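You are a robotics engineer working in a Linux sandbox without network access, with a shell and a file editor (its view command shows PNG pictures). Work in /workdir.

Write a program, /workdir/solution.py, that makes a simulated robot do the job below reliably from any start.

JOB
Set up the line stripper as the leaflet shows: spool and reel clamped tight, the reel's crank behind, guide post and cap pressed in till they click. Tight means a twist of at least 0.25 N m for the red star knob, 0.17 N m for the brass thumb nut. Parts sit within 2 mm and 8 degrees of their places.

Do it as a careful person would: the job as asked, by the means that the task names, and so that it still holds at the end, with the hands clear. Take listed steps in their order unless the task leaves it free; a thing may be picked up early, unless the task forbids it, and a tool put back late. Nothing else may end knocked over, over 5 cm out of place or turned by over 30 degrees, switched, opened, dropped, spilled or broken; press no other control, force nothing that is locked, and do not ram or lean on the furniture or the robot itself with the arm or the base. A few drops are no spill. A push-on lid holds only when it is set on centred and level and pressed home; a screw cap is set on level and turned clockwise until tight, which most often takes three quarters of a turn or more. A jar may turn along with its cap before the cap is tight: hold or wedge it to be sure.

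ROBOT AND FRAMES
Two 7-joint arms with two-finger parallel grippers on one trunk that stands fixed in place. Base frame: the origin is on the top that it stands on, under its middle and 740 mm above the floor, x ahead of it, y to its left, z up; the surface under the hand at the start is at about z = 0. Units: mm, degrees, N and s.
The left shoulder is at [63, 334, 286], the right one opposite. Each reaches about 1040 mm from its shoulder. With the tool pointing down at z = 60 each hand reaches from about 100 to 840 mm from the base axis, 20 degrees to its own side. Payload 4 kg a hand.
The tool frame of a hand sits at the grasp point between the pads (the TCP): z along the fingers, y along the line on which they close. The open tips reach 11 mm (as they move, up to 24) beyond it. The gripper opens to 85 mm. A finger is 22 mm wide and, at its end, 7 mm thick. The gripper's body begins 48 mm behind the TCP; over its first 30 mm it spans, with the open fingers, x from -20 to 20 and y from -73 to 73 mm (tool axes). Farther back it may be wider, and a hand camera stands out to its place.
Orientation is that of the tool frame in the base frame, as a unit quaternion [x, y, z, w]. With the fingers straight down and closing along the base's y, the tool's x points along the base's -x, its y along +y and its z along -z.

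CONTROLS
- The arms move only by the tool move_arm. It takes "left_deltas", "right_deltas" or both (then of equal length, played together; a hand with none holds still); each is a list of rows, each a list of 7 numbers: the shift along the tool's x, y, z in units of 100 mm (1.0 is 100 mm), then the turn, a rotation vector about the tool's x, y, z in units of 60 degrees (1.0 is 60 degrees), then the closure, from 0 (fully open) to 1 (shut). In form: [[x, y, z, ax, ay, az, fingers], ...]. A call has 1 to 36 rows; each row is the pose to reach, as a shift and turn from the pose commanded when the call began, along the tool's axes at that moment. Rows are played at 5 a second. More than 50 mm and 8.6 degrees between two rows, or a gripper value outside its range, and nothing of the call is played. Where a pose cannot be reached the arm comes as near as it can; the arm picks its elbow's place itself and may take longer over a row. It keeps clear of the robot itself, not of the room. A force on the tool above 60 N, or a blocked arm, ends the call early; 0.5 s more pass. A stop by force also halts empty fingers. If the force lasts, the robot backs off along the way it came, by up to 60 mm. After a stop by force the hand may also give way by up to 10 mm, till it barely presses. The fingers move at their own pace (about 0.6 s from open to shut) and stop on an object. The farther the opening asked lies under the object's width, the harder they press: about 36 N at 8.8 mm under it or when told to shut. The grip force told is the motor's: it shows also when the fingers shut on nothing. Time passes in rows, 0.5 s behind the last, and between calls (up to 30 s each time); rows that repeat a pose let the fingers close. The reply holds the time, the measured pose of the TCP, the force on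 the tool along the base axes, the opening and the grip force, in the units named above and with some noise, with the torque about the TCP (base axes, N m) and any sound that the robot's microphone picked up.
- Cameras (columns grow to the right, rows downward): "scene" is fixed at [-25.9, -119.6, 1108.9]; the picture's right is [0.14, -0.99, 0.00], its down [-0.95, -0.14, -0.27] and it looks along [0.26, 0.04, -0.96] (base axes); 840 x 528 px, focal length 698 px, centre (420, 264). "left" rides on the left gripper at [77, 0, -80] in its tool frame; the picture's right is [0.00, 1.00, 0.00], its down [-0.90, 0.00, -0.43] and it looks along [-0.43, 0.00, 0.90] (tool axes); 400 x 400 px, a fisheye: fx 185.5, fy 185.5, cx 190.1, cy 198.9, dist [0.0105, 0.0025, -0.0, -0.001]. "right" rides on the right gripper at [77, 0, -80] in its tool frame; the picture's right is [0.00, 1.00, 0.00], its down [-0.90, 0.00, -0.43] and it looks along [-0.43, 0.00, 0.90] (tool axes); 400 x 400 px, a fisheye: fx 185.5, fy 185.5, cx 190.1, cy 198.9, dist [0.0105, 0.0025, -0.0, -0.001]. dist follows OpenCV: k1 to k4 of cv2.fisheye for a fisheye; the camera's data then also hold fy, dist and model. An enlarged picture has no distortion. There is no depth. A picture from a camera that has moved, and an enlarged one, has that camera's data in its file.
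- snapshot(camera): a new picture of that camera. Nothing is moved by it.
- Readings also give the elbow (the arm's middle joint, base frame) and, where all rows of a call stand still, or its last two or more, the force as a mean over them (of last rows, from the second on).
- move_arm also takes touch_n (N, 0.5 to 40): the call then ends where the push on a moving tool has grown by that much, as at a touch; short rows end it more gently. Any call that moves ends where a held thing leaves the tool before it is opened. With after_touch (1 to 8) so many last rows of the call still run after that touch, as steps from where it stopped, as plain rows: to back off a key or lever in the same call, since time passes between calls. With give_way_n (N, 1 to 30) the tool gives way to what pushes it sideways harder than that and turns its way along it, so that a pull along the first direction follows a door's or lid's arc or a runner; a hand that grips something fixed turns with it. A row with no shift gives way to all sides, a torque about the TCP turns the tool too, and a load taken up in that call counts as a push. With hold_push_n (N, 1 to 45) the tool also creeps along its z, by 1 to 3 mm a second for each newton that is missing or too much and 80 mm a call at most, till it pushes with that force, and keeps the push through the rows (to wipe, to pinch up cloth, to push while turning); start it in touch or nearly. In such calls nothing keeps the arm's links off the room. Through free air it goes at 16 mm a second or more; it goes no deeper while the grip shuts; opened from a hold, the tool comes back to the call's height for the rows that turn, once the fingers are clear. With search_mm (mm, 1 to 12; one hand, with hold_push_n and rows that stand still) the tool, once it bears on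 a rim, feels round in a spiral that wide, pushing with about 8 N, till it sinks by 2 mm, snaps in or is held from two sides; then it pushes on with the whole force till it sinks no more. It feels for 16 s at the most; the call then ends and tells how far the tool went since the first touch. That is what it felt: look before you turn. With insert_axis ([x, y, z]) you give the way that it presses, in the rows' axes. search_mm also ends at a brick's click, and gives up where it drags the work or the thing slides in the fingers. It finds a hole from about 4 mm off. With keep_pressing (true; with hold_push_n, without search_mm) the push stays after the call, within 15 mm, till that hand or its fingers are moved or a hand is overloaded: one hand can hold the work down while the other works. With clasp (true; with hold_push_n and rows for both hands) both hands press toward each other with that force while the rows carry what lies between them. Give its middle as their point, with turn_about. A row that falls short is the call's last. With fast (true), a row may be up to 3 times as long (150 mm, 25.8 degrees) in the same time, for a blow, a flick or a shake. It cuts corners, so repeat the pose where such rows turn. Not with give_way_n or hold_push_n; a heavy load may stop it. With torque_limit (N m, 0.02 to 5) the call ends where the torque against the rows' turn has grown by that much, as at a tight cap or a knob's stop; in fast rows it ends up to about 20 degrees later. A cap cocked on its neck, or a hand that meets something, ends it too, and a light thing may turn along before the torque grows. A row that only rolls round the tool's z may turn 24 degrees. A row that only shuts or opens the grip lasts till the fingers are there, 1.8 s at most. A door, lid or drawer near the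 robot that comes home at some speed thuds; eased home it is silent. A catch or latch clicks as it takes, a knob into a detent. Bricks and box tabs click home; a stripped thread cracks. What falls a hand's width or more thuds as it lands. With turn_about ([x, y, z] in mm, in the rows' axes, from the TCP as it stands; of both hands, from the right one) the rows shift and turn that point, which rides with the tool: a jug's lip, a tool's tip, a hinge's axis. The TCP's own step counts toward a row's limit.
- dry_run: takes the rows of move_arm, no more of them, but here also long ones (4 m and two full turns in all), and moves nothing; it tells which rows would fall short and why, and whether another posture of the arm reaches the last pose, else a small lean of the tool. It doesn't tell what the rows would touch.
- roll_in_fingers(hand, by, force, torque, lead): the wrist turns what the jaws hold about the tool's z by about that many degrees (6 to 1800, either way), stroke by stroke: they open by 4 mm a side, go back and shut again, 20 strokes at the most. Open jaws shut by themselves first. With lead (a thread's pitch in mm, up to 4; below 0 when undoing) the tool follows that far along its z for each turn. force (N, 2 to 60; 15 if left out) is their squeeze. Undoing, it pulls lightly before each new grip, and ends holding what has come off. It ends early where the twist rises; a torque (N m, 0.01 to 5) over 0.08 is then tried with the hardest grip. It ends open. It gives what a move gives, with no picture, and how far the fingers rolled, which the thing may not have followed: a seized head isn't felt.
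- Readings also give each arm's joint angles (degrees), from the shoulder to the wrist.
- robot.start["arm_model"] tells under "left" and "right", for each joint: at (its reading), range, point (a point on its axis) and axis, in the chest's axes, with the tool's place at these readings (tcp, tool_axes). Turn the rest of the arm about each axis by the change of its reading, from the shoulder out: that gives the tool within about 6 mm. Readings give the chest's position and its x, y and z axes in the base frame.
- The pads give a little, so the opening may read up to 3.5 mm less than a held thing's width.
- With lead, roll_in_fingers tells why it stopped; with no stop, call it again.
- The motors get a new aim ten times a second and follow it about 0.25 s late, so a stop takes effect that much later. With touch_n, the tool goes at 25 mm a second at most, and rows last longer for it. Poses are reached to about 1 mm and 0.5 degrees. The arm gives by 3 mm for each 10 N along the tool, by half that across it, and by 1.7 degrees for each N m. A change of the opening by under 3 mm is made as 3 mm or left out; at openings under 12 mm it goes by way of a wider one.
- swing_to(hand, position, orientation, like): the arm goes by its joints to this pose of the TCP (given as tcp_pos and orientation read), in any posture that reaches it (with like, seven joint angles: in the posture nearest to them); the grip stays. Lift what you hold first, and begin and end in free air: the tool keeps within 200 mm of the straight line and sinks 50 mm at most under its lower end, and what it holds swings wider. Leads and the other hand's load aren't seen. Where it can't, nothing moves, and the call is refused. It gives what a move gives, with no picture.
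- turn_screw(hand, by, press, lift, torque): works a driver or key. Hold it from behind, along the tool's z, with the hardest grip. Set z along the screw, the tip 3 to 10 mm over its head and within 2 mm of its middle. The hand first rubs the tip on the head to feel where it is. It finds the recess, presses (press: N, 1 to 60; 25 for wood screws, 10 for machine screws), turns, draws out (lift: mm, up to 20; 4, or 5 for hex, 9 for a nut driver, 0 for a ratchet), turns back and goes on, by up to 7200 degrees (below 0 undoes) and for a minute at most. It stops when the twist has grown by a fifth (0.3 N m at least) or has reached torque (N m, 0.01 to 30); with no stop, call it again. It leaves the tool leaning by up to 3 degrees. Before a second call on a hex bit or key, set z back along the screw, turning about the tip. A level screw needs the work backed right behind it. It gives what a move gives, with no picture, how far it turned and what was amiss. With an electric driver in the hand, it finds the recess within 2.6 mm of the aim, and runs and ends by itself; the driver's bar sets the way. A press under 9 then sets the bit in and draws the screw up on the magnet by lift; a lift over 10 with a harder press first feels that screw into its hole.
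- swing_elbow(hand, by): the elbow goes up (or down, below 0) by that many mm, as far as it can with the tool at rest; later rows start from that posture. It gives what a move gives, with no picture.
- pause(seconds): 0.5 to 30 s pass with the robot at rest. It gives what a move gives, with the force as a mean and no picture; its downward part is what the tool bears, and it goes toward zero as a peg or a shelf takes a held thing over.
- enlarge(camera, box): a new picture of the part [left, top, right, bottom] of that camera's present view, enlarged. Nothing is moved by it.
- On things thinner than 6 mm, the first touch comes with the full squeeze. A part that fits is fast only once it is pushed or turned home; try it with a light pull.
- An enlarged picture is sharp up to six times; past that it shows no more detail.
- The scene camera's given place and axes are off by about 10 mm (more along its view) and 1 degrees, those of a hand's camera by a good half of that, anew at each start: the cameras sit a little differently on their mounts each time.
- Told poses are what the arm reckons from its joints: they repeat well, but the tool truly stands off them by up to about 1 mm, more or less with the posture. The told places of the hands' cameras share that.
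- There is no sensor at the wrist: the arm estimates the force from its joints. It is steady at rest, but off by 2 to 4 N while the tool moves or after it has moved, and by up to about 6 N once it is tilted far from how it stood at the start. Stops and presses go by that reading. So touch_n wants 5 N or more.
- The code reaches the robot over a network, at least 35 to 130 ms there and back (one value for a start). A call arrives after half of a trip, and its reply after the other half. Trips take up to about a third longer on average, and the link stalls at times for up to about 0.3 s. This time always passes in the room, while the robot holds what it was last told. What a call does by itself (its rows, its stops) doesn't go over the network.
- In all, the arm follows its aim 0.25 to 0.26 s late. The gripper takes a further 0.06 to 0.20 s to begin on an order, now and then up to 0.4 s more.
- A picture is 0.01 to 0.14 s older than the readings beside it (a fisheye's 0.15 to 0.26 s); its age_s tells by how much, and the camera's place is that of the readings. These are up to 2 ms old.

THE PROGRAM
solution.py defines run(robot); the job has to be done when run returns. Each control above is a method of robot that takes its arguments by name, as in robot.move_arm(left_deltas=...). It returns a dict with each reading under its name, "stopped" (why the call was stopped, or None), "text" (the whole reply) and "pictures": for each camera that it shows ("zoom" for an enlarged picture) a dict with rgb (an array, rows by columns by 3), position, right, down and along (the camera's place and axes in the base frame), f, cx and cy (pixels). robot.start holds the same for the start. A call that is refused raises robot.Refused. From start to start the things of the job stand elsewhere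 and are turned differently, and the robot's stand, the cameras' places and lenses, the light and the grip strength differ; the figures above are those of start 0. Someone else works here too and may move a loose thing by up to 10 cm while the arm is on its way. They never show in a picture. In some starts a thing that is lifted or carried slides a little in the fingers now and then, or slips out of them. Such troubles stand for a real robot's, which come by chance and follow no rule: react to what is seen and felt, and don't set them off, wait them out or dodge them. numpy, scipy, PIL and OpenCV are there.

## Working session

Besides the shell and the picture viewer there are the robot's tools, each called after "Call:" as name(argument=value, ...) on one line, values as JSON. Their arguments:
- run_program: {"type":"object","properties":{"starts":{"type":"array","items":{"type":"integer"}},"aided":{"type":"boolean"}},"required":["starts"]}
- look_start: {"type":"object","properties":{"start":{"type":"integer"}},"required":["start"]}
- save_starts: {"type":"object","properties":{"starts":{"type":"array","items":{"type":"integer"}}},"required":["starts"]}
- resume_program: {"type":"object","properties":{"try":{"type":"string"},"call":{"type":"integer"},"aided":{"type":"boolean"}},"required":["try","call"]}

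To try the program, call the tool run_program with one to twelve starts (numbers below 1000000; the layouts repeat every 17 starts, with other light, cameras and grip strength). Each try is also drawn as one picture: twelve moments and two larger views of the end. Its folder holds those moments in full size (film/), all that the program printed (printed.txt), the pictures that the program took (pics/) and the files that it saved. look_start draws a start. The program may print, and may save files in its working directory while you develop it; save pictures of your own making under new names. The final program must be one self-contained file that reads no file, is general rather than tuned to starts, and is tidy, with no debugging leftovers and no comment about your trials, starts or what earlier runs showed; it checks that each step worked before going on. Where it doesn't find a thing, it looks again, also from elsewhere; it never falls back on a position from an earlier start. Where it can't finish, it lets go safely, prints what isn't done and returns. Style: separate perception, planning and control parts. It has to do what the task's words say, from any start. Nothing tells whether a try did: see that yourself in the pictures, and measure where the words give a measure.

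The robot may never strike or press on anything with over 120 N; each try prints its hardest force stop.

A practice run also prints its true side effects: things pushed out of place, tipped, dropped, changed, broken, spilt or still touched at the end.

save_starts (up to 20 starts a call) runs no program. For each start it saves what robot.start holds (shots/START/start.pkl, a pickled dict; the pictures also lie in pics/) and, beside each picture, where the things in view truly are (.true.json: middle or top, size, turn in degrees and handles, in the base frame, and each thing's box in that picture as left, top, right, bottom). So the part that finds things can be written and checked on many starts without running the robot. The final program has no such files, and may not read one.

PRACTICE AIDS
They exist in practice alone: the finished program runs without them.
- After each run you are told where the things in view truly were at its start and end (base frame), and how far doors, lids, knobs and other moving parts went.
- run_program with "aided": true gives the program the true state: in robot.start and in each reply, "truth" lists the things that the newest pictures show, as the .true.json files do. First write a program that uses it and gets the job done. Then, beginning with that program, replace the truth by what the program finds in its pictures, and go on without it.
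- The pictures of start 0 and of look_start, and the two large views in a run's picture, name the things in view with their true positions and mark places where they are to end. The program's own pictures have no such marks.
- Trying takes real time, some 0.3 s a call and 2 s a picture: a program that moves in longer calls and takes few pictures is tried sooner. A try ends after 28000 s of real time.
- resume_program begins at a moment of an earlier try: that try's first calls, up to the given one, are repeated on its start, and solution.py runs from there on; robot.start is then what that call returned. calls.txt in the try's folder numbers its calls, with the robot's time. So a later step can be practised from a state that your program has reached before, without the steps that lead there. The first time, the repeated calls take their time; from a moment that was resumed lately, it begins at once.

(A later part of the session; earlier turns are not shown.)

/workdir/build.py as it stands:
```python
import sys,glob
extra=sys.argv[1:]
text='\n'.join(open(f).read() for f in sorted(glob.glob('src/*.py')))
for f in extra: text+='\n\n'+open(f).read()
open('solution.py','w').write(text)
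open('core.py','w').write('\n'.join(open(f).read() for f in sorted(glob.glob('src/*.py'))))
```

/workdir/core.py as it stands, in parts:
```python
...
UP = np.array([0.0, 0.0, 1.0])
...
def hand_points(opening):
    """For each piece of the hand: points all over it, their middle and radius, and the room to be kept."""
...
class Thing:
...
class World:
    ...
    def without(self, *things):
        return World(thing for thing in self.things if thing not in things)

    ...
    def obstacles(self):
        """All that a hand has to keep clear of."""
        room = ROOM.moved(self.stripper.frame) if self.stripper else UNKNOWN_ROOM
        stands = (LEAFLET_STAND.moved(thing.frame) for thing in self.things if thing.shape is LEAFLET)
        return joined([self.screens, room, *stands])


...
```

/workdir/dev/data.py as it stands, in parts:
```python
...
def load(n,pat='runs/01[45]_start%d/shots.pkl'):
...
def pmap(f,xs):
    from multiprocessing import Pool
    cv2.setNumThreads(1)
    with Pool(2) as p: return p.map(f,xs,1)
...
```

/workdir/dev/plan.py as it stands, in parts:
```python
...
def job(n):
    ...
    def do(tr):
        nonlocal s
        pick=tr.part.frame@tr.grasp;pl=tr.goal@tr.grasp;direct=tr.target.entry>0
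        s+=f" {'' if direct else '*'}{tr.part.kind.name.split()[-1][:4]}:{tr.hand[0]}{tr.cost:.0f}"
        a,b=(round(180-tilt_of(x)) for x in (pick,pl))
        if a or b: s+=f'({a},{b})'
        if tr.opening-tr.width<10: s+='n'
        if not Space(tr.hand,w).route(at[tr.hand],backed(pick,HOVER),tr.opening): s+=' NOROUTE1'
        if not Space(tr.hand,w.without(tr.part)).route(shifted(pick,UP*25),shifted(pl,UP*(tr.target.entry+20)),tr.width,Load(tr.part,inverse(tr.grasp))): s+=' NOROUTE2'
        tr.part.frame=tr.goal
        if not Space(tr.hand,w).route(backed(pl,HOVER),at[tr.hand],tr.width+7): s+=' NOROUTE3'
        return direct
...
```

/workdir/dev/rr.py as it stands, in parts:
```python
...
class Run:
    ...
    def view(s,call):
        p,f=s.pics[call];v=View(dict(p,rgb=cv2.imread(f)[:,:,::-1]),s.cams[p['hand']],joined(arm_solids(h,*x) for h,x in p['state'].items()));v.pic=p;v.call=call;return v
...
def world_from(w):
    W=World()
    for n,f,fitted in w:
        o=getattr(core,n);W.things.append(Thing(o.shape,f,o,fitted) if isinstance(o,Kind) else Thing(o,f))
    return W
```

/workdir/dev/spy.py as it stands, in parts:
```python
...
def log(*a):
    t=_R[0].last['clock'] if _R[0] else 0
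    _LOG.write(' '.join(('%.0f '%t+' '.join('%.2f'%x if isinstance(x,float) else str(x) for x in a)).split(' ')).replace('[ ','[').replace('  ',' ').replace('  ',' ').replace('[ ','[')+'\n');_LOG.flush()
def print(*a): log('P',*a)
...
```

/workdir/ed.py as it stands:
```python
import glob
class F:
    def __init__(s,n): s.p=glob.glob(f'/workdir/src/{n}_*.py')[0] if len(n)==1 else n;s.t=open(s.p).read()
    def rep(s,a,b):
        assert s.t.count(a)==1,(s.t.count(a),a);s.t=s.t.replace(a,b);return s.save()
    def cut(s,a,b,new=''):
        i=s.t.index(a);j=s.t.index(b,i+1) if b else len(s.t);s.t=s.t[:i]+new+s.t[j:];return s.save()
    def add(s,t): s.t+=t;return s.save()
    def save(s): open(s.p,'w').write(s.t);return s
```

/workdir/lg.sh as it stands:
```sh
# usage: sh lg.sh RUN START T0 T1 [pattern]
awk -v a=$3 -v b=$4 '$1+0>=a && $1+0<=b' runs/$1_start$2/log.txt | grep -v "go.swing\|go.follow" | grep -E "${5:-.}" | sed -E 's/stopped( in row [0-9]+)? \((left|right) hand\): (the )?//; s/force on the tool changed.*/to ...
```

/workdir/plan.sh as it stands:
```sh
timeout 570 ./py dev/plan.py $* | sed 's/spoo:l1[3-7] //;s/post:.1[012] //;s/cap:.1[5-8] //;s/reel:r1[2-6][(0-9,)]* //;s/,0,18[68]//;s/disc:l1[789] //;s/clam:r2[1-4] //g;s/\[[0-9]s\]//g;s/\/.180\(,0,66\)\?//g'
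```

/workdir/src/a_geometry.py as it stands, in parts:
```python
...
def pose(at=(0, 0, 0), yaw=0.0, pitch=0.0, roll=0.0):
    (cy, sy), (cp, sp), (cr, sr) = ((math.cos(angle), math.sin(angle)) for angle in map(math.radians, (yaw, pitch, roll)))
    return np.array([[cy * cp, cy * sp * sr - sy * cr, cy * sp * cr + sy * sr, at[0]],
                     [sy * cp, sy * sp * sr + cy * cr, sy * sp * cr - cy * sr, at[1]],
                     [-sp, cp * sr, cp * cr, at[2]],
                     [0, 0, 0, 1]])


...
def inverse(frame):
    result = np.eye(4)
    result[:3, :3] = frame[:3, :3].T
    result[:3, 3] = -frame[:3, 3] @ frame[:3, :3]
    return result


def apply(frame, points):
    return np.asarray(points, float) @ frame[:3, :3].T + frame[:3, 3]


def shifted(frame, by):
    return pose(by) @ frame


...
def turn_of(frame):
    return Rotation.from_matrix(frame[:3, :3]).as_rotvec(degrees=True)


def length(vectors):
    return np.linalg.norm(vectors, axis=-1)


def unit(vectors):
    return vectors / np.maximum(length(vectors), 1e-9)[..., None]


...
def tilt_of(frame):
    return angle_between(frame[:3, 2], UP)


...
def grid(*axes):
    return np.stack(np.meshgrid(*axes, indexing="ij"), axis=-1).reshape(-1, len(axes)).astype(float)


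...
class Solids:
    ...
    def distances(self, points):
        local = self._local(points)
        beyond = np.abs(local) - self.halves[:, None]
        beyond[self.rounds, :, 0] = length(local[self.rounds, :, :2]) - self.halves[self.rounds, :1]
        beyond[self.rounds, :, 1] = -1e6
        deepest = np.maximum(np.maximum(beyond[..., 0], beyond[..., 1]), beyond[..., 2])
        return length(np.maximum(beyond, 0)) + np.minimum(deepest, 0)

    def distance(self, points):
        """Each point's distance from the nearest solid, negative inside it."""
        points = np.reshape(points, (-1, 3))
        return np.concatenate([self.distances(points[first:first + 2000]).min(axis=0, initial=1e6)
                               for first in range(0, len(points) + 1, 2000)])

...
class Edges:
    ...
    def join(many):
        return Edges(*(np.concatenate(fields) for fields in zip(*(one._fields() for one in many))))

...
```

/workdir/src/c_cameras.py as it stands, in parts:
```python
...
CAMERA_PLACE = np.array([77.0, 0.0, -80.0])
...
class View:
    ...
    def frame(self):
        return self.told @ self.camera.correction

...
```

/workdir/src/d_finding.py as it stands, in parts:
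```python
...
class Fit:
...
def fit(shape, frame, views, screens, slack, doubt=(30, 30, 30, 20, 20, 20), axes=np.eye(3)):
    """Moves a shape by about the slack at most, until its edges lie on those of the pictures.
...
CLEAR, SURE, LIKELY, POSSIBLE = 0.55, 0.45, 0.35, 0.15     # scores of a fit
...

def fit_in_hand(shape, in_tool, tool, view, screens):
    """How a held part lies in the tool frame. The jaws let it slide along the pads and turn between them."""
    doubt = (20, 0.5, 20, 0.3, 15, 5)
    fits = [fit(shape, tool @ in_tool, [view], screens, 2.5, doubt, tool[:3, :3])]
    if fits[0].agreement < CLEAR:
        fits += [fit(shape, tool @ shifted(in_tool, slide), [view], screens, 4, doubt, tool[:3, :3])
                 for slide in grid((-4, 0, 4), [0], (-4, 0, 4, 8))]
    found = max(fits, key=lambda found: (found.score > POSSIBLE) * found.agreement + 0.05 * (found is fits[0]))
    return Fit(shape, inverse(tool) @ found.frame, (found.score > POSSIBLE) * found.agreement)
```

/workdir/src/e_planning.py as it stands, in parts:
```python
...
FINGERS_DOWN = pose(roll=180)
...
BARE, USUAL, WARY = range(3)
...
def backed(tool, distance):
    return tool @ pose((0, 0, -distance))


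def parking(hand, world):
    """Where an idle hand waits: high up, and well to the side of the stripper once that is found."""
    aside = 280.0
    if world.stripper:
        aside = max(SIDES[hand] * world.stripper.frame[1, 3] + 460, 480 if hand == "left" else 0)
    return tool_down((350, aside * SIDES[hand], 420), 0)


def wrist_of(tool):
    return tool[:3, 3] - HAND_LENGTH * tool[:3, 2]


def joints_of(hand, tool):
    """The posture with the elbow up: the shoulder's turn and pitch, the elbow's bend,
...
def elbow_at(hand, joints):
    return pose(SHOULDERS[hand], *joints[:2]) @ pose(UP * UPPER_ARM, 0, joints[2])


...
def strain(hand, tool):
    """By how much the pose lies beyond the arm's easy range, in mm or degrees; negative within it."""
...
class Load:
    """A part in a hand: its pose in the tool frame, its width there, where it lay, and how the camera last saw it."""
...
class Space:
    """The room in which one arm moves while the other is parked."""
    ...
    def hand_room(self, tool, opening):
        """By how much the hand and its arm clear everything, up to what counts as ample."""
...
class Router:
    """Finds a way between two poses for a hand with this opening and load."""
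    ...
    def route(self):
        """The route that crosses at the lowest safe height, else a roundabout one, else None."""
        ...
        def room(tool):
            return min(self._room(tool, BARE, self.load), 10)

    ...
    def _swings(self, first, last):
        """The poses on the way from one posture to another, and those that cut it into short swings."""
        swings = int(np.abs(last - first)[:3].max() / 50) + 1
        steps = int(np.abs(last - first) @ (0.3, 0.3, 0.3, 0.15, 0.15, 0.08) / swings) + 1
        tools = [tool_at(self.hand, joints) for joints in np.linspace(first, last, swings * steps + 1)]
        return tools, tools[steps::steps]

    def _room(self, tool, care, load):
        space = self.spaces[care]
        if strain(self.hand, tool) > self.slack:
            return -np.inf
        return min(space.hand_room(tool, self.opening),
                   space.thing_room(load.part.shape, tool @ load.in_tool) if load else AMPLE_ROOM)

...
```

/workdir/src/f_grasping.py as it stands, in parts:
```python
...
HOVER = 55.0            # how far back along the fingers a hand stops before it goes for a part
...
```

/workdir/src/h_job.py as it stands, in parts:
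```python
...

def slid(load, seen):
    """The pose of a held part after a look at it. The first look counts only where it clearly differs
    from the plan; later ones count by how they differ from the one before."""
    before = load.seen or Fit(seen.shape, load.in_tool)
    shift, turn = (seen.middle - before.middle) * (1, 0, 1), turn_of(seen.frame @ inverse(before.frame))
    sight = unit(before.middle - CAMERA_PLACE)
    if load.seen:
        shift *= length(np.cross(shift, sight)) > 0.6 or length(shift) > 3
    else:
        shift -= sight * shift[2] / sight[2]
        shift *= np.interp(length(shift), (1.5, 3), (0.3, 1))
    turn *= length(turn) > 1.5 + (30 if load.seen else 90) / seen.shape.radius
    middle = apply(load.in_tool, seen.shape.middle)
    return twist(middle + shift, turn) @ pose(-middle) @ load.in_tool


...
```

```bash
cd /workdir && sh lg.sh 021 17 925 975 | head -40; cat > dev/hands.py <<'EOF'
# replays in-hand looks with the present code: prints the looks with notable turns
from dev.rr import *
def job(a):
    R=Run(*a);out=[];w=None;prev=None
    for e in R.events:
        if e[0]=='refit': w=world_from(e[4]);prev=None
        if e[0]!='hand': continue
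        k=KINDS[e[1]];tool=e[4];v=R.view(e[3][0]);exp=inverse(tool)@e[2]
        if prev is None: plan=exp;ld=Load(Thing(k.shape,pose(),k),exp)
        f=fit_in_hand(k.shape,ld.seen.frame if ld.seen else ld.in_tool,tool,v,w.screens)
        if f.score>=LIKELY: ld.in_tool=slid(ld,f);ld.seen=f
        tr=[t for t in v.pic['truth'] if t['name']==k.name];P=tool@ld.in_tool;m=apply(P,k.shape.middle)
        t=min(tr,key=lambda t:length(t['centre']-m)) if tr else None
        tt=turn_of(f.frame@inverse(plan))
        if length(tt)>2.5 or f.score<LIKELY: out.append(f"{a[1]} {k.name.split()[-1]} {'2nd' if prev else '1st'} s{f.score:.2f} seen {tt.round(1)} used {turn_of(ld.in_tool@inverse(plan)).round(1)} tilt est {tilt_of(P):.1f} plan {tilt_of(tool@plan):.1f} true {t and t['tilt']}")
        prev=f
    print('\n'.join(out),flush=True)
if __name__=='__main__': pmap(job,[(int(d[5:8]),int(d.split('start')[1])) for r in sys.argv[1:] for d in sorted(glob.glob(f'runs/{r}_start*'))])
EOF
timeout 550 ./py dev/hands.py 019 021
```

```text
929 c442 r go.come_to_rest 0 [350.2 -459.9 420.1] y0.2 t0.1 f [-1 1 -1] tq 0.02 w62.8 g0 q3 4 
930 c443 l _take.set_opening 1 [350 479.8 419.9] y-0.0 t0.3 f [0 -1 2] tq 0.04 w44.4 g0 q3 -0 
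942 c447 r go.come_to_rest 0 [350.2 -459.9 420.1] y0.2 t0.1 f [-1 1 -0] tq 0.04 w62.8 g0 q3 4 
942 C True [485.7 22.6 15] y-0.9 t90.0
947 c449 l reach_down.feel 21 [468 18.5 32.3] y-7.4 t46.8 f [-0 0 3] tq -0.02 w44.4 g0 q3 3 
949 c450 l grip.set_opening 2 [467.8 18.5 32.1] y-7.4 t46.7 f [-0 0 3] tq -0.02 w30.0 g42 q3 3 
949 H roller d [-1.1 0.4 4.4] [0.1 6.2 -0.1] s 0.57 at [487.7 23.4 10.9] truth [486 23 15] y-91.0 t90 451
951 c452 l lift.feel 10 [468.3 18 57.4] y-7.4 t46.7 f [1 1 0] tq -0.33 w30.0 g41 q3 2 
964 c456 r go.come_to_rest 0 [350.2 -459.9 420.1] y0.2 t0.1 f [-1 1 -0] tq 0.03 w62.8 g0 q3 4 
964 H roller d [0.4 0.1 0.4] [-0.2 0.1 0.2] s 0.57 at [342.8 -26 42] truth [341 -29 45] y-153.0 t174 457
966 c458 l _put.follow 3 [326.6 -43.2 50] y-135.0 t51.2 f [2 2 2] tq -0.30 w30.0 g42 q3 0 
969 c459 l lower.feel 15 [326.9 -43.5 41] y-135.1 t50.2 f [2 1 4] tq -0.20 w30.0 g42 q3 -0 STOP touch
970 c460 l let_go.set_opening 2 [326.3 -43.1 41.8] y-134.8 t50.8 f [2 3 5] tq -0.34 w36.8 g0 q3 0 
972 P A view is left out: the left arm has no free way.
972 P Trying again: the left arm has no free way.
972 P A view is left out: the left arm has no free way.
972 P Trying again: the left arm has no free way.
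972 P A view is left out: the left arm has no free way.
972 P Trying again: the left arm has no free way.
972 P A view is left out: the left arm has no free way.
972 P Trying again: the left arm has no free way.
972 P A view is left out: the left arm has no free way.
972 P Trying again: the left arm has no free way.
972 P A view is left out: the left arm has no free way.
972 P Trying again: the left arm has no free way.
972 !FAILED Traceback (most recent call last):
972 STATE 461
972 P The roller is fitted.
972 P A view is left out: the left arm has no free way.
972 P Trying again: the left arm has no free way.
972 P A view is left out: the left arm has no free way.
972 P Trying again: the left arm has no free way.
972 P A view is left out: the left arm has no free way.
972 P Trying again: the left arm has no free way.
972 P A view is left out: the left arm has no free way.
972 P Trying again: the left arm has no free way.
972 P A view is left out: the left arm has no free way.
972 P Trying again: the left arm has no free way.
972 P A view is left out: the left arm has no free way.
972 P Trying again: the left arm has no free way.
0 roller 2nd s0.60 seen [ 0.9 6.1 -1.1] used [ 1.3 6.5 -1.6] tilt est 6.9 plan 0.1 true 179
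2 clamp 2nd s0.58 seen [ 0. -5.5 -0.4] used [-0. -4.5 -0.2] tilt est 4.8 plan 0.4 true 0
2 nut 1st s0.00 seen [0. 0. 0.] used [0. 0. 0.] tilt est 0.3 plan 0.3 true 0
3 cap 1st s0.82 seen [-0.2 -3.8 -0.2] used [0. 0. 0.] tilt est 180.0 plan 180.0 true 180
3 cap 1st s0.63 seen [ 0.2 7.2 -0.3] used [0. 0. 0.] tilt est 90.1 plan 90.1 true 90
3 clamp 2nd s0.60 seen [ 0.1 -3.3 1.2] used [ 0. -2.4 1.1] tilt est 2.5 plan 0.1 true 0
17 roller 1st s0.57 seen [ 0.1 6.2 -0.1] used [0. 0. 0.] tilt est 90.3 plan 90.3 true 90
17 roller 2nd s0.57 seen [-0. 6.4 0.1] used [0. 0. 0.] tilt est 173.8 plan 173.8 true 174
25 cap 1st s0.72 seen [-0. -3.4 0. ] used [0. 0. 0.] tilt est 0.1 plan 0.1 true 0
25 cap 1st s0.79 seen [-0. -2.9 0. ] used [0. 0. 0.] tilt est 0.3 plan 0.3 true 0
25 nut 2nd s0.66 seen [-0.2 -6.1 -0.2] used [ 0.1 -7.7 0.2] tilt est 7.9 plan 0.2 true 7
25 nut 1st s0.00 seen [-0. -3.1 -0. ] used [0. 0. 0.] tilt est 0.3 plan 0.3 true 0
32 roller 1st s0.66 seen [ 0.2 -3.5 0.1] used [0. 0. 0.] tilt est 25.9 plan 25.9 true 26
32 nut 1st s0.00 seen [ 0. -3.6 0. ] used [0. 0. 0.] tilt est 0.1 plan 0.1 true 0
29 nut 1st s0.00 seen [ 0. -0. -0.] used [0. 0. 0.] tilt est 0.2 plan 0.2 true 0
```

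```bash
cd /workdir && cat > dev/hands2.py <<'EOF'
from dev.rr import *
def job(a):
    R=Run(*a);out=[];w=None;prev=None
    for e in R.events:
        if e[0]=='refit': w=world_from(e[4]);prev=None
        if e[0]!='hand': continue
        k=KINDS[e[1]];tool=e[4];v=R.view(e[3][0]);exp=inverse(tool)@e[2]
        tr=[t for t in v.pic['truth'] if t['name']==k.name];m=apply(e[2],k.shape.middle)
        t=min(tr,key=lambda t:length(t['centre']-m)) if tr else None
        tc=apply(inverse(tool),t['centre']) if t else None
        if prev is None: plan=exp;seen=None;tc0=tc
        st=seen.frame if seen else plan
        f=fit_in_hand(k.shape,st,tool,v,w.screens)
        if prev:
            fr=fit(k.shape,tool@st,[v],w.screens,0.1,(.001,)*6)
            nt=max((fit(k.shape,tool@shifted(st,d),[v],w.screens,2.5,(20,.5,20,.01,.01,.01),tool[:3,:3]) for d in ((0,0,0),f.middle-apply(st,k.shape.middle))),key=lambda f:f.agreement)
            tt=turn_of(f.frame@inverse(st));d=f.middle-apply(st,k.shape.middle);td=tc-tc0 if tc is not None and tc0 is not None else np.zeros(3)
            if length(tt)>2 or length(d)>1.2 or length(td)>2.5: out.append(f"{a[1]} {k.name.split()[-1]} free {f.score:.2f} noturn {nt.agreement:.2f} frozen {fr.agreement:.2f} turn {tt.round(1)} d {d.round(1)} dn {(apply(inverse(tool),nt.middle)-apply(st,k.shape.middle)).round(1)} true d {td.round(1)} t {t and t['tilt']} plan {tilt_of(tool@plan):.0f}")
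        if f.score>=LIKELY: seen=f
        prev=f
    print('\n'.join(out),flush=True)
if __name__=='__main__': pmap(job,[(int(d[5:8]),int(d.split('start')[1])) for r in sys.argv[1:] for d in sorted(glob.glob(f'runs/{r}_start*'))])
EOF
timeout 550 ./py dev/hands2.py 019 021 | grep .
```

```text
0 roller free 0.60 noturn 0.70 frozen 0.64 turn [ 1.3 6.5 -1.6] d [-1.6 0.1 6.1] dn [ 0.4 -0. -0.3] true d [-0.4 0.3 0.5] t 179 plan 0
14 clamp free 0.67 noturn 0.62 frozen 0.50 turn [ 0. 1.5 -0.3] d [ 1. 0.3 -1.4] dn [ 0.5 0.3 -0.6] true d [-0.4 0.6 0. ] t 0 plan 0
16 roller free 0.77 noturn 0.80 frozen 0.75 turn [0. 1.4 0. ] d [-0.8 0.1 1.2] dn [-1. 0.1 1.2] true d [ 0.2 -0.6 0.3] t 0 plan 0
16 clamp free 0.74 noturn 0.74 frozen 0.55 turn [-0. 0.3 -0.3] d [ 1.6 -0.2 -1.7] dn [ 1.3 -0.3 -1.4] true d [-1.1 0.5 -0.1] t 0 plan 0
2 clamp free 0.58 noturn 0.70 frozen 0.44 turn [-0. -4.5 -0.2] d [ 0.8 -0.1 0.6] dn [ 1.1 -0.1 1.3] true d [-0.1 -0. 2.5] t 0 plan 0
2 nut free 0.75 noturn 0.75 frozen 0.48 turn [-0. 1. -0.] d [ 0.3 -0.3 -1.2] dn [-0. -0.3 -1. ] true d [-0.7 -0.4 0. ] t 0 plan 0
3 post free 0.73 noturn 0.71 frozen 0.55 turn [ 0. 0.5 -0. ] d [-0.4 -0.1 1.8] dn [ 0. -0. 1.3] true d [-0.3 0.7 2.1] t 0 plan 0
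3 cap free 0.75 noturn 0.74 frozen 0.66 turn [0.5 2.1 0.8] d [-0.2 0.1 0.3] dn [-0.4 0.2 0.3] true d [-1. 0. -0.1] t 78 plan 77
3 cap free 0.80 noturn 0.80 frozen 0.74 turn [ 0. -0.5 -0.1] d [ 0.6 0.1 -1.3] dn [ 0.5 0.1 -1.2] true d [-0.2 0. 0.2] t 90 plan 90
3 cap free 0.85 noturn 0.70 frozen 0.66 turn [-0.4 -7.8 0.7] d [-1.9 0.1 0.7] dn [-0.9 0.1 1.1] true d [-0.3 -0.5 -0.2] t 0 plan 0
3 clamp free 0.79 noturn 0.79 frozen 0.60 turn [0. 0.2 0. ] d [ 1.2 0.2 -1.3] dn [ 1.1 0.2 -1.2] true d [-0.4 -0.2 0.1] t 0 plan 0
3 clamp free 0.60 noturn 0.67 frozen 0.55 turn [ 0. -2.4 1.1] d [-1.9 -0.2 2.3] dn [ 1.7 -0.3 -1.6] true d [-0.6 0.2 -0.4] t 0 plan 0
3 nut free 0.78 noturn 0.78 frozen 0.67 turn [ 0. -0.1 -0. ] d [-1.5 -0.1 1.4] dn [-1.4 -0.1 1.3] true d [-0.1 0.2 0. ] t 2 plan 0
3 nut free 0.78 noturn 0.79 frozen 0.78 turn [ 0.1 -0.8 -0. ] d [-0.8 0. 1.1] dn [-0.3 0. 0.5] true d [ 0.3 -0.1 0. ] t 0 plan 0
4 nut free 0.75 noturn 0.76 frozen 0.66 turn [-0. 0.5 0. ] d [ 0.5 -0.1 -1.1] dn [ 0.4 -0.1 -0.9] true d [-0.3 0.1 -0.8] t 0 plan 0
4 nut free 0.77 noturn 0.77 frozen 0.71 turn [-0. -1.4 0. ] d [-1.6 -0.1 2.1] dn [-1.2 -0.1 1.6] true d [ 0.6 0.3 -0.4] t 0 plan 0
18 cap free 0.75 noturn 0.76 frozen 0.68 turn [-0. 0. -0.] d [-0.9 0.2 1.1] dn [-0.9 0.2 1.2] true d [ 0.1 -0.7 0.1] t 0 plan 0
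18 nut free 0.76 noturn 0.76 frozen 0.72 turn [ 0. -0.8 -0. ] d [-0.8 0.2 1. ] dn [-0.5 0.2 0.6] true d [ 0.1 0.1 -0.1] t 0 plan 0
22 plate free 0.73 noturn 0.65 frozen 0.15 turn [ 0. -0.2 -1.4] d [ 1.6 -0.1 1.2] dn [ 1.7 -0.1 1. ] true d [ 1.6 -0.1 1.2] t 1 plan 0
22 disc free 0.84 noturn 0.82 frozen 0.29 turn [-0. -0.7 -0. ] d [-0.3 -0.1 3. ] dn [-0.1 -0.2 2.7] true d [1.1 0.2 3.4] t 1 plan 0
22 post free 0.70 noturn 0.70 frozen 0.64 turn [-0. -0.9 0. ] d [ 0.9 0.1 -1. ] dn [ 0.6 0.1 -0.5] true d [ 1.1 -0.2 0.5] t 2 plan 3
22 clamp free 0.77 noturn 0.76 frozen 0.44 turn [-0. -0.5 -0. ] d [ 1.2 -0.1 1.1] dn [ 1.5 -0.2 0.7] true d [-0.1 -0.3 1.7] t 1 plan 0
24 post free 0.77 noturn 0.76 frozen 0.64 turn [ 0.1 0.1 -0. ] d [-1.7 -0.1 1.4] dn [-1.6 -0.1 1.3] true d [0.6 0.2 0.8] t 0 plan 0
24 cap free 0.80 noturn 0.80 frozen 0.66 turn [-0. -0.3 -0. ] d [-1.5 -0. 1.8] dn [-1.5 -0. 1.8] true d [ 0.6 -0.3 0.8] t 0 plan 0
24 clamp free 0.76 noturn 0.72 frozen 0.56 turn [ 0. -2.1 -0. ] d [-3.2 0.4 4.7] dn [-2.5 0.5 3.8] true d [-0. 0.2 -0.7] t 0 plan 0
25 cap free 0.81 noturn 0.81 frozen 0.64 turn [-0. -0.2 -0.2] d [-0.7 -0.3 1. ] dn [-0.6 -0.4 0.8] true d [ 0.2 -0.1 0.3] t 90 plan 90
25 cap free 0.77 noturn 0.71 frozen 0.57 turn [-0. -2.3 0. ] d [ 0.1 -0.2 -1. ] dn [ 0.2 -0.1 -0.8] true d [-1.5 -1.3 0. ] t 1 plan 0
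25 cap free 0.67 noturn 0.64 frozen 0.55 turn [-0.7 -3.1 -1. ] d [ 1.8 -0. -3.3] dn [ 2.2 -0.1 -3.6] true d [-1.6 -0.6 0.5] t 90 plan 90
25 clamp free 0.71 noturn 0.71 frozen 0.63 turn [-0. 1. -0.1] d [ 1.7 -0. -1.5] dn [ 1.4 0. -1.1] true d [-0.5 0.4 -0.1] t 0 plan 0
25 clamp free 0.76 noturn 0.76 frozen 0.63 turn [-0. 0.3 0.2] d [ 0.9 -0.1 -0.9] dn [ 0.9 -0.1 -1. ] true d [-0.6 0.4 0. ] t 0 plan 0
25 clamp free 0.72 noturn 0.71 frozen 0.40 turn [ 0. -0.5 0.3] d [-1.2 0.1 3. ] dn [-0.9 0.1 2.6] true d [-0.3 0.6 2.6] t 0 plan 0
25 nut free 0.66 noturn 0.62 frozen 0.36 turn [ 0.1 -7.7 0.2] d [0.1 0.1 1.5] dn [-1.9 0.2 5.3] true d [-0.9 -0.7 2.3] t 7 plan 0
25 nut free 0.76 noturn 0.77 frozen 0.57 turn [-0. 0.2 -0. ] d [-1.2 -0. 0.7] dn [-1.4 -0.1 0.9] true d [-0.5 0.1 -0.2] t 0 plan 0
26 nut free 0.78 noturn 0.76 frozen 0.76 turn [ 0. -1.3 -0. ] d [-1.2 -0. 1.4] dn [-0.6 -0. 0.7] true d [-0.3 0.2 -0.2] t 0 plan 0
29 clamp free 0.67 noturn 0.66 frozen 0.39 turn [-0. 0.8 -0.2] d [ 1.1 -0.6 -1.4] dn [ 0.5 -0.7 -0.6] true d [ 0.1 -0.3 0.1] t 0 plan 0
32 roller free 0.82 noturn 0.71 frozen 0.58 turn [-0.2 3.7 -0.1] d [ 1.9 -0.1 -2.3] dn [ 0.7 -0.2 -1.5] true d [-0.1 -0.6 -0.8] t 3 plan 3
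32 clamp free 0.71 noturn 0.70 frozen 0.57 turn [0. 0.6 0.3] d [ 1. 0.2 -0.6] dn [ 0.7 0.2 -0.2] true d [ 0.5 0.9 -0. ] t 0 plan 0
```

```bash
cd /workdir && cat > tmp/e.py <<'EOF'
from ed import F
F('d').cut('def fit_in_hand(',None,'''def fit_in_hand(shape, in_tool, tool, view, screens):
    """How a held part lies in the tool frame. The jaws let it slide along the pads and turn between them."""
    def attempt(slide, doubt, handicap):
        found = fit(shape, tool @ shifted(in_tool, slide), [view], screens, 4 if any(slide) else 2.5, doubt, tool[:3, :3])
        return Fit(shape, inverse(tool) @ found.frame, (found.score > POSSIBLE) * found.agreement - handicap)

    sliding, turning = (20, 0.5, 20, 0.3, 0.5, 0.5), (20, 0.5, 20, 0.3, 15, 5)
    found = max(attempt((0, 0, 0), sliding, 0), attempt((0, 0, 0), turning, 0.02))
    if found.score < CLEAR:
        found = max(found, *(attempt(slide, turning, 0.05) for slide in grid((-4, 0, 4), [0], (-4, 1, 4, 8))))
    return found
''')
F('h').cut('def slid(','    middle = apply(load.in_tool','''def slid(load, seen):
    """The pose of a held part after a look at it. The first look counts only where it clearly differs from the plan;
    later ones count by how they differ from the one before. A picture tells little about depth."""
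    before = load.seen or Fit(seen.shape, load.in_tool)
    shift, sight = (seen.middle - before.middle) * (1, 0, 1), unit(before.middle - CAMERA_PLACE)
    if load.seen:
        shift *= length(np.cross(shift, sight)) > 0.6 or length(shift) > 7
    else:
        shift -= sight * shift[2] / sight[2]
        shift *= np.interp(length(shift), (1.5, 3), (0.3, 1))
    turn = min((turn_of(seen.frame @ inverse(frame)) for frame in (before.frame, load.in_tool)), key=length)
    turn *= length(turn) > 1.5 + (30 if load.seen else 90) / seen.shape.radius
''')
F('dev/plan.py').rep("Space(tr.hand,w).route(at[tr.hand],backed(pick,HOVER),tr.opening)","Router(tr.hand,w,tr.opening,None,at[tr.hand],backed(pick,HOVER)).route()").rep("Space(tr.hand,w.without(tr.part)).route(shifted(pick,UP*25),shifted(pl,UP*(tr.target.entry+20)),tr.width,Load(tr.part,inverse(tr.grasp)))","Router(tr.hand,w.without(tr.part),tr.width,Load(tr.part,inverse(tr.grasp)),shifted(pick,UP*25),shifted(pl,UP*(tr.target.entry+20))).route()").rep("Space(tr.hand,w).route(backed(pl,HOVER),at[tr.hand],tr.width+7)","Router(tr.hand,w,tr.width+7,None,backed(pl,HOVER),at[tr.hand]).route()")
EOF
PYTHONPATH=. python3 tmp/e.py; timeout 300 ./py dev/hands.py 019 021 | grep .; cat > tmp/t.py <<'EOF'
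from dev.rr import *
R=Run(21,17);st=[e for e in R.events if e[0]=='state'];w=world_from(st[6][2])
print([l for l in open(R.dir+'/log.txt') if ' c461 ' in l])
e=R.ev('hand','roller')[-1];tool=e[4]
T=tool@pose(pitch=-6.2);T[:3,3]=(326.3,-43.1,41.8)
for T in (T,):
    print(tilt_of(T@FINGERS_DOWN),strain('left',T),strain('left',backed(T,HOVER)),joints_of('left',backed(T,HOVER)))
    t=time.time();r=Router('left',w,37,None,backed(T,HOVER),parking('left',w)).route();print(r and (len(r.up),len(r.across)),time.time()-t)
EOF
timeout 200 ./py tmp/t.py
```

```text
2 nut 1st s0.00 seen [0. 0. 0.] used [0. 0. 0.] tilt est 0.3 plan 0.3 true 0
3 cap 1st s0.80 seen [-0.2 -3.8 -0.2] used [0. 0. 0.] tilt est 180.0 plan 180.0 true 180
3 cap 2nd s0.74 seen [-0.1 -3.8 -0.1] used [0. 0. 0.] tilt est 77.1 plan 77.1 true 78
25 cap 1st s0.77 seen [-0. -2.9 0. ] used [0. 0. 0.] tilt est 0.3 plan 0.3 true 0
25 nut 2nd s0.64 seen [ 0.2 -6. 0.3] used [ 0.2 -6. 0.3] tilt est 6.2 plan 0.2 true 7
25 nut 1st s0.00 seen [-0. -0. -0.] used [0. 0. 0.] tilt est 0.3 plan 0.3 true 0
29 nut 1st s0.00 seen [ 0. -0. -0.] used [0. 0. 0.] tilt est 0.2 plan 0.2 true 0
32 nut 1st s0.00 seen [ 0. -0. 0.] used [0. 0. 0.] tilt est 0.1 plan 0.1 true 0
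['972 c461 l let_go.follow 5 [295.9 -74. 74.7] y-135.0 t51.3 f [1. 2. 1.] tq -0.51 w36.8 g0 q3 -1 \n']
57.41768918220849 -26.40118674242281 -19.441300973079308 [-85.22 64.3 72.92 40.01 88.56 31.3 ]
None 13.430379390716553
```

```bash
cd /workdir && timeout 570 ./py dev/plan.py 0 6 8 10 11 13
```

```text
6: plat:r31(30,30) spoo:l17(5,5) disc:l22(5,5) knob:l28(10,10)/l180,6 post:l11 roll:l15 cap:l18 reel:r14(2,0) clam:r24 clam:r24 nut:r17/r180,0 nut:l17/l180,0 66s
0: plat:l31(30,30) spoo:l16 disc:r22(9,10) knob:l17(5,5)/l180,0 post:l11 *roll:l37(47,45) roll:l14 cap:r18 reel:r14(1,0) clam:r46(20,20) clam:r24 nut:r17/r180,0 nut:r17/r180,0 86s
8: plat:r31(30,30) spoo:l16 disc:l19 knob:l20(22,5)/l180,0 post:l11 roll:l15 cap:r18 reel:r14 clam:l51(15,15) *clam:r30(10,10) clam:r23 nut:r44(37,20)n/r180,0 nut:r17/r180,0 71s
10: plat:r31(21,35) spoo:l16 disc:l19 knob:l23(15,15)/l180,0 post:l11 roll:l16(5,5) cap:l18 reel:r14(1,0) clam:r23 clam:r24 nut:r17/r180,0 nut:l17/l180,0 68s
11: plat:l31(30,30) spoo:l16 disc:l25(15,15) knob:l18(5,5)/l180,0 post:l11 roll:l15 cap:l18 reel:r14 clam:r23 clam:r23 nut:r20(10,10)/r180,0 nut:r17/r180,0 73s
13: plat:l32(30,30) spoo:l16 disc:r26(20,20) knob:r17(5,5)/r120,0 post:l11 roll:l20(20,20) cap:r18 reel:r24(10,10) clam:r46(20,20) *clam:r23 clam:l34(5,5) nut:r19(5,5)/l180,0 nut:r22(20,20)/l165,0 80s
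```

```bash
cd /workdir && cat > tmp/t.py <<'EOF'
from dev.rr import *
R=Run(21,17);st=[e for e in R.events if e[0]=='state'];w=world_from(st[6][2])
e=R.ev('hand','roller')[-1];tool=e[4]
for p in (0,-6.2):
    T=tool@pose(pitch=p);T[:3,3]=(326.3,-43.1,41.8);B=backed(T,HOVER)
    print(B[:3,3],tilt_of(T@FINGERS_DOWN),strain('left',T),strain('left',B),joints_of('left',B),[Space('left',w,c).hand_room(B,37) for c in (0,1,2)])
    t=time.time();r=Router('left',w,37,None,B,parking('left',w)).route();print(r and (len(r.up),len(r.across)),time.time()-t)
    sp=Space('left',w,0)
    wrist, elbow = wrist_of(B), elbow_at('left', joints_of('left', B))[:3, 3]
    links = np.r_[np.linspace(elbow, wrist, 6), [wrist + 60 * B[:3, 2]]]
    print(wrist,elbow,sp.obstacles.distance(links))
    for points,_,_,m in hand_points(37):
        d=sp.obstacles.distances(apply(B,points));i=d.min(axis=1).argmin();print(d.min(),sp.obstacles.frames[i,:3,3],sp.obstacles.halves[i])
EOF
timeout 200 ./py tmp/t.py
```

```text
[296.03 -73.46 76.25] 51.217696499851534 -32.16542620178231 -25.123162366262974 [-83.48 59.6 77.2 37.9 82.88 32.73] [np.float64(-6.998596326886968), np.float64(-6.998596326886968), np.float64(-6.998596326886968)]
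(1, 4) 0.21133136749267578
[ 125.69 -244.32 270.11] [101.26 -30.78 499.02] [ 81.27 96.5 125.37 125.09 87.05 53. 100.46]
27.938322798005906 [259.6 -18.13 25. ] [16. 23.25 3. ]
30.79854018335584 [259.61 -22.88 37.5 ] [3. 3. 9.5]
36.15090998487131 [ 259.85 -191.63 25. ] [16. 23.25 3. ]
[293.57 -75.91 71.42] 57.41768918220849 -26.40118674242281 -19.441300973079308 [-85.22 64.3 72.92 40.01 88.56 31.3 ] [np.float64(-28.705171578248056), np.float64(-28.705171578248056), np.float64(-28.705171578248056)]
None 9.9530611038208
[ 109.41 -260.56 238.09] [ 91.63 -48.04 468.55] [ 73.87 96.53 129.69 105.21 65.97 31.29 83.34]
24.720060396568087 [259.6 -18.13 25. ] [16. 23.25 3. ]
28.756487755644695 [259.6 -18.13 25. ] [16. 23.25 3. ]
22.49619690418718 [ 259.72 -104.88 17. ] [ 24. 115. 5.]
```

```bash
cd /workdir && cat > tmp/e.py <<'EOF'
from ed import F
F('e').cut('''            return min(self._room(tool, BARE, self.load), 10)''','''        up, down = (max(''','''            return min(self._room(tool, BARE, self.load), enough)

        def free(first, last):
            """Whether the swing has no narrow place, other than at its ends."""
            tools = self._swings(first, last)[0]
            least = min(room(tools[0]), room(tools[-1])) - 1
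            rooms = list(itertools.takewhile(lambda value: value >= least, map(room, tools)))
            return len(rooms) == len(tools) and all(
                value + 1 >= min(max(rooms[:index + 1]), max(rooms[index:])) for index, value in enumerate(rooms))

        enough = 8.0
''').rep("joints)) >= 8 and free","joints)) >= enough and free")
EOF
PYTHONPATH=. python3 tmp/e.py; timeout 200 ./py tmp/t.py | grep -E '^(None|\()'; python3 build.py dev/spy.py; python3 -c "print([(s,s%17) for s in (34,40,42,44,45,47,37,38)])"
```

```text
(1, 3) 0.16728925704956055
(1, 5) 0.19919824600219727
[(34, 0), (40, 6), (42, 8), (44, 10), (45, 11), (47, 13), (37, 3), (38, 4)]
```

Call:
run_program(starts=[34,40,42,44,45,47], aided=true)

```text
start 34: the program ran to its end; ended at 1678 s after 744 calls; force stops 0; side effects: none; picture: runs/022_start34/film.png
truly, at the start (base frame, mm): silver drive plate middle [293.0, 362.0, 15.0], turned 67.0 degrees; cream take-up spool middle [484.0, 352.0, 50.0], turned 150.0 degrees; black clamp disc middle [194.0, 123.0, 14.0], turned -134.0 degrees; brass guide roller middle [486.0, 23.0, 15.0], turned -91.0 degrees; small braid reel middle [347.0, -375.0, 59.0], turned -67.0 degrees; black foot clamp middle [240.0, -390.0, 15.0], turned -67.0 degrees; black foot clamp middle [277.0, -479.0, 15.0], turned -67.0 degrees; red star knob middle [421.0, 203.0, 8.0], turned 5.0 degrees; steel guide post middle [437.0, 68.0, 65.0], turned -93.0 degrees; blue roller cap middle [432.0, -140.0, 8.0], turned -44.0 degrees; brass thumb nut middle [443.0, -234.0, 7.0], turned 128.0 degrees; brass thumb nut middle [368.0, -486.0, 17.0], turned 43.0 degrees; leaflet middle [594.0, 0.0, 133.0], turned -90.0 degrees; parts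 board middle [433.0, -2.0, 15.0], turned -93.0 degrees; parts board middle [392.0, 398.0, 5.0], turned -84.0 degrees
truly, at the end (base frame, mm): silver drive plate middle [285.0, 155.0, 65.0], turned 90.0 degrees; cream take-up spool middle [285.0, 155.0, 110.0], turned 90.0 degrees; black clamp disc middle [284.0, 155.0, 155.0], turned 151.0 degrees; brass guide roller middle [330.0, 50.0, 101.0], turned -138.0 degrees; small braid reel middle [277.0, -105.0, 71.0], turned -90.0 degrees; black foot clamp middle [260.0, -23.0, 33.0], turned 90.0 degrees; black foot clamp middle [260.0, -187.0, 33.0], turned -89.0 degrees; red star knob middle [285.0, 155.0, 168.0], turned -7.0 degrees; steel guide post middle [330.0, 50.0, 71.0], turned -93.0 degrees; blue roller cap middle [330.0, 50.0, 120.0], turned -45.0 degrees; brass thumb nut middle [260.0, -23.0, 45.0], turned -146.0 degrees; brass thumb nut middle [260.0, -187.0, 45.0], turned 75.0 degrees; parts board middle [297.0, -418.0, 8.0], turned -67.0 degrees; parts board middle [392.0, 398.0, 5.0], turned -84.0 degrees; rinse bottle middle [413.0, 690.0, 52.0], turned -90.0 degrees; washer tin middle [341.0, 680.0, 21.0], turned -90.0 degrees

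start 40: the program ran to its end; ended at 1700 s after 730 calls; force stops 0; side effects: none; picture: runs/022_start40/film.png
truly, at the start (base frame, mm): silver drive plate middle [65.0, 119.0, 5.0], turned 83.0 degrees; cream take-up spool middle [374.0, 477.0, 50.0], turned -154.0 degrees; black clamp disc middle [312.0, 627.0, 15.0], turned -66.0 degrees; brass guide roller middle [256.0, 146.0, 22.0], turned 11.0 degrees; small braid reel middle [427.0, -220.0, 59.0], turned -83.0 degrees; black foot clamp middle [326.0, -230.0, 15.0], turned 143.0 degrees; black foot clamp middle [346.0, -312.0, 15.0], turned 103.0 degrees; red star knob middle [138.0, 512.0, 8.0], turned 87.0 degrees; steel guide post middle [385.0, 232.0, 65.0], turned -90.0 degrees; blue roller cap middle [388.0, 62.0, 18.0], turned 101.0 degrees; brass thumb nut middle [373.0, -17.0, 7.0], turned -43.0 degrees; brass thumb nut middle [275.0, -93.0, 7.0], turned 104.0 degrees; leaflet middle [538.0, 148.0, 133.0], turned -93.0 degrees; parts board middle [384.0, 162.0, 15.0], turned -90.0 degrees; parts board middle [368.0, -247.0, 8.0], turned -83.0 degrees
truly, at the end (base frame, mm): silver drive plate middle [235.0, 305.0, 65.0], turned 4.0 degrees; cream take-up spool middle [235.0, 305.0, 110.0], turned 180.0 degrees; black clamp disc middle [234.0, 305.0, 155.0], turned -81.0 degrees; brass guide roller middle [280.0, 200.0, 101.0], turned 11.0 degrees; small braid reel middle [228.0, 45.0, 71.0], turned -91.0 degrees; black foot clamp middle [210.0, 127.0, 33.0], turned -90.0 degrees; black foot clamp middle [210.0, -37.0, 33.0], turned 91.0 degrees; red star knob middle [235.0, 305.0, 168.0], turned 51.0 degrees; steel guide post middle [280.0, 200.0, 71.0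], turned -105.0 degrees; blue roller cap middle [280.0, 200.0, 120.0], turned 102.0 degrees; brass thumb nut middle [210.0, 127.0, 45.0], turned -54.0 degrees; brass thumb nut middle [210.0, -37.0, 45.0], turned 93.0 degrees; parts board middle [368.0, -247.0, 8.0], turned -83.0 degrees; parts board middle [324.0, 550.0, 5.0], turned -104.0 degrees; rinse bottle middle [363.0, 840.0, 52.0], turned -90.0 degrees

start 42: the program ran to its end; ended at 1561 s after 734 calls; force stops 0; side effects: none; picture: runs/022_start42/film.png
truly, at the start (base frame, mm): silver drive plate middle [342.0, -70.0, 17.0], turned -172.0 degrees; cream take-up spool middle [417.0, 223.0, 40.0], turned 81.0 degrees; black clamp disc middle [160.0, 56.0, 5.0], turned -153.0 degrees; brass guide roller middle [507.0, 355.0, 20.0], turned 107.0 degrees; small braid reel middle [362.0, -406.0, 59.0], turned -107.0 degrees; black foot clamp middle [265.0, -341.0, 15.0], turned -88.0 degrees; black foot clamp middle [241.0, -439.0, 15.0], turned -107.0 degrees; red star knob middle [361.0, 483.0, 13.0], turned 50.0 degrees; steel guide post middle [435.0, 70.0, 65.0], turned -90.0 degrees; blue roller cap middle [424.0, -195.0, 8.0], turned 85.0 degrees; brass thumb nut middle [283.0, -477.0, 17.0], turned 11.0 degrees; brass thumb nut middle [220.0, -240.0, 11.0], turned -68.0 degrees; parts board middle [296.0, -406.0, 8.0], turned -107.0 degrees; leaflet middle [594.0, 0.0, 133.0], turned -90.0 degrees; parts board middle [435.0, 0.0, 15.0], turned -90.0 degrees
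truly, at the end (base frame, mm): silver drive plate middle [285.0, 155.0, 65.0], turned -180.0 degrees; cream take-up spool middle [285.0, 155.0, 110.0], turned 90.0 degrees; black clamp disc middle [285.0, 155.0, 155.0], turned -152.0 degrees; brass guide roller middle [330.0, 50.0, 101.0], turned 32.0 degrees; small braid reel middle [278.0, -105.0, 71.0], turned -90.0 degrees; black foot clamp middle [260.0, -23.0, 33.0], turned -90.0 degrees; black foot clamp middle [260.0, -187.0, 33.0], turned -90.0 degrees; red star knob middle [285.0, 155.0, 168.0], turned -69.0 degrees; steel guide post middle [330.0, 50.0, 71.0], turned -90.0 degrees; blue roller cap middle [330.0, 50.0, 120.0], turned 100.0 degrees; brass thumb nut middle [260.0, -187.0, 45.0], turned -3.0 degrees; brass thumb nut middle [260.0, -23.0, 45.0], turned -112.0 degrees; parts board middle [296.0, -406.0, 8.0], turned -107.0 degrees; parts board middle [386.0, 375.0, 5.0], turned -78.0 degrees; rinse bottle middle [413.0, 690.0, 52.0], turned -90.0 degrees; washer tin middle [341.0, 680.0, 21.0], turned -90.0 degrees

start 44: the program ran to its end; ended at 1542 s after 690 calls; force stops 0; side effects: none; picture: runs/022_start44/film.png
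truly, at the start (base frame, mm): silver drive plate middle [386.0, 283.0, 12.0], turned 36.0 degrees; cream take-up spool middle [408.0, 403.0, 50.0], turned 9.0 degrees; black clamp disc middle [263.0, 534.0, 15.0], turned -147.0 degrees; brass guide roller middle [578.0, 367.0, 10.0], turned 39.0 degrees; small braid reel middle [459.0, -263.0, 59.0], turned -86.0 degrees; black foot clamp middle [353.0, -241.0, 15.0], turned -86.0 degrees; black foot clamp middle [347.0, -345.0, 15.0], turned -85.0 degrees; red star knob middle [106.0, 506.0, 8.0], turned -163.0 degrees; steel guide post middle [417.0, 172.0, 65.0], turned -86.0 degrees; blue roller cap middle [442.0, -70.0, 8.0], turned -151.0 degrees; brass thumb nut middle [187.0, -214.0, 7.0], turned 89.0 degrees; brass thumb nut middle [407.0, -129.0, 7.0], turned 156.0 degrees; leaflet middle [587.0, 94.0, 133.0], turned -88.0 degrees; parts board middle [422.0, 102.0, 15.0], turned -86.0 degrees; parts board middle [398.0, -287.0, 8.0], turned -86.0 degrees; parts board middle [360.0, 460.0, 5.0], turned -90.0 degrees
truly, at the end (base frame, mm): silver drive plate middle [285.0, 255.0, 65.0], turned 93.0 degrees; cream take-up spool middle [285.0, 255.0, 110.0], turned 0.0 degrees; black clamp disc middle [284.0, 255.0, 155.0], turned 123.0 degrees; brass guide roller middle [330.0, 150.0, 101.0], turned -9.0 degrees; small braid reel middle [277.0, -5.0, 71.0], turned -90.0 degrees; black foot clamp middle [260.0, 77.0, 33.0], turned -90.0 degrees; black foot clamp middle [260.0, -87.0, 33.0], turned -89.0 degrees; red star knob middle [285.0, 255.0, 168.0], turned -127.0 degrees; steel guide post middle [330.0, 150.0, 71.0], turned -90.0 degrees; blue roller cap middle [330.0, 150.0, 120.0], turned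 -121.0 degrees; brass thumb nut middle [260.0, -87.0, 45.0], turned 88.0 degrees; brass thumb nut middle [260.0, 77.0, 45.0], turned -175.0 degrees; parts board middle [398.0, -287.0, 8.0], turned -86.0 degrees; parts board middle [360.0, 460.0, 5.0], turned -90.0 degrees; rinse bottle middle [413.0, 790.0, 52.0], turned -90.0 degrees

start 45: the program ran to its end; ended at 1545 s after 689 calls; force stops 0; side effects: none; picture: runs/022_start45/film.png
truly, at the start (base frame, mm): silver drive plate middle [423.0, 284.0, 5.0], turned -161.0 degrees; cream take-up spool middle [440.0, 476.0, 50.0], turned 30.0 degrees; black clamp disc middle [111.0, 491.0, 5.0], turned -110.0 degrees; brass guide roller middle [160.0, 43.0, 10.0], turned -94.0 degrees; small braid reel middle [539.0, -258.0, 59.0], turned -93.0 degrees; black foot clamp middle [436.0, -225.0, 15.0], turned -93.0 degrees; black foot clamp middle [431.0, -320.0, 15.0], turned -93.0 degrees; red star knob middle [193.0, 601.0, 8.0], turned -117.0 degrees; steel guide post middle [421.0, 191.0, 65.0], turned -91.0 degrees; blue roller cap middle [397.0, -34.0, 8.0], turned 116.0 degrees; brass thumb nut middle [323.0, 117.0, 19.0], turned 38.0 degrees; brass thumb nut middle [378.0, -216.0, 17.0], turned 111.0 degrees; leaflet middle [575.0, 105.0, 133.0], turned -90.0 degrees; parts board middle [475.0, -275.0, 8.0], turned -93.0 degrees; parts board middle [420.0, 121.0, 15.0], turned -91.0 degrees
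truly, at the end (base frame, mm): silver drive plate middle [285.0, 255.0, 65.0], turned -180.0 degrees; cream take-up spool middle [285.0, 255.0, 110.0], turned 0.0 degrees; black clamp disc middle [286.0, 255.0, 155.0], turned -98.0 degrees; brass guide roller middle [330.0, 150.0, 101.0], turned -19.0 degrees; small braid reel middle [278.0, -4.0, 71.0], turned -90.0 degrees; black foot clamp middle [260.0, 77.0, 33.0], turned -90.0 degrees; black foot clamp middle [260.0, -87.0, 33.0], turned -90.0 degrees; red star knob middle [285.0, 255.0, 168.0], turned 113.0 degrees; steel guide post middle [330.0, 150.0, 71.0], turned -104.0 degrees; blue roller cap middle [330.0, 150.0, 120.0], turned 101.0 degrees; brass thumb nut middle [260.0, 77.0, 45.0], turned 9.0 degrees; brass thumb nut middle [260.0, -87.0, 45.0], turned 141.0 degrees; parts board middle [391.0, 487.0, 5.0], turned -112.0 degrees; parts board middle [475.0, -275.0, 8.0], turned -93.0 degrees; rinse bottle middle [413.0, 790.0, 52.0], turned -90.0 degrees

start 47: the program ran to its end; ended at 1859 s after 851 calls; force stops 0; side effects: none; picture: runs/022_start47/film.png
truly, at the start (base frame, mm): silver drive plate middle [323.0, 351.0, 5.0], turned -158.0 degrees; cream take-up spool middle [417.0, 152.0, 50.0], turned 12.0 degrees; black clamp disc middle [18.0, 141.0, 5.0], turned -75.0 degrees; brass guide roller middle [203.0, -76.0, 22.0], turned -160.0 degrees; small braid reel middle [269.0, -550.0, 59.0], turned -112.0 degrees; black foot clamp middle [183.0, -485.0, 15.0], turned -112.0 degrees; black foot clamp middle [147.0, -574.0, 15.0], turned -112.0 degrees; red star knob middle [260.0, 252.0, 18.0], turned 125.0 degrees; steel guide post middle [381.0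, -80.0, 65.0], turned -88.0 degrees; blue roller cap middle [374.0, -310.0, 8.0], turned -157.0 degrees; brass thumb nut middle [465.0, -408.0, 7.0], turned 140.0 degrees; brass thumb nut middle [359.0, -357.0, 7.0], turned -129.0 degrees; leaflet middle [542.0, -146.0, 133.0], turned -92.0 degrees; parts board middle [204.0, -545.0, 8.0], turned -112.0 degrees; parts board middle [384.0, -149.0, 15.0], turned -88.0 degrees
truly, at the end (base frame, mm): silver drive plate middle [235.0, 5.0, 65.0], turned -90.0 degrees; cream take-up spool middle [235.0, 5.0, 110.0], turned -1.0 degrees; black clamp disc middle [235.0, 6.0, 155.0], turned -104.0 degrees; brass guide roller middle [280.0, -100.0, 101.0], turned 155.0 degrees; small braid reel middle [228.0, -255.0, 71.0], turned -91.0 degrees; black foot clamp middle [210.0, -337.0, 33.0], turned -89.0 degrees; black foot clamp middle [210.0, -173.0, 33.0], turned 90.0 degrees; red star knob middle [235.0, 5.0, 168.0], turned 111.0 degrees; steel guide post middle [280.0, -100.0, 71.0], turned -105.0 degrees; blue roller cap middle [280.0, -100.0, 120.0], turned -97.0 degrees; brass thumb nut middle [210.0, -337.0, 45.0], turned 171.0 degrees; brass thumb nut middle [210.0, -173.0, 45.0], turned -128.0 degrees; rinse bottle middle [363.0, 540.0, 52.0], turned -90.0 degrees; washer tin middle [291.0, 530.0, 21.0], turned -90.0 degrees; oil bottle middle [363.0, 625.0, 35.0], turned -90.0 degrees; grease tub middle [291.0, 615.0, 24.0], turned -90.0 degrees
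```

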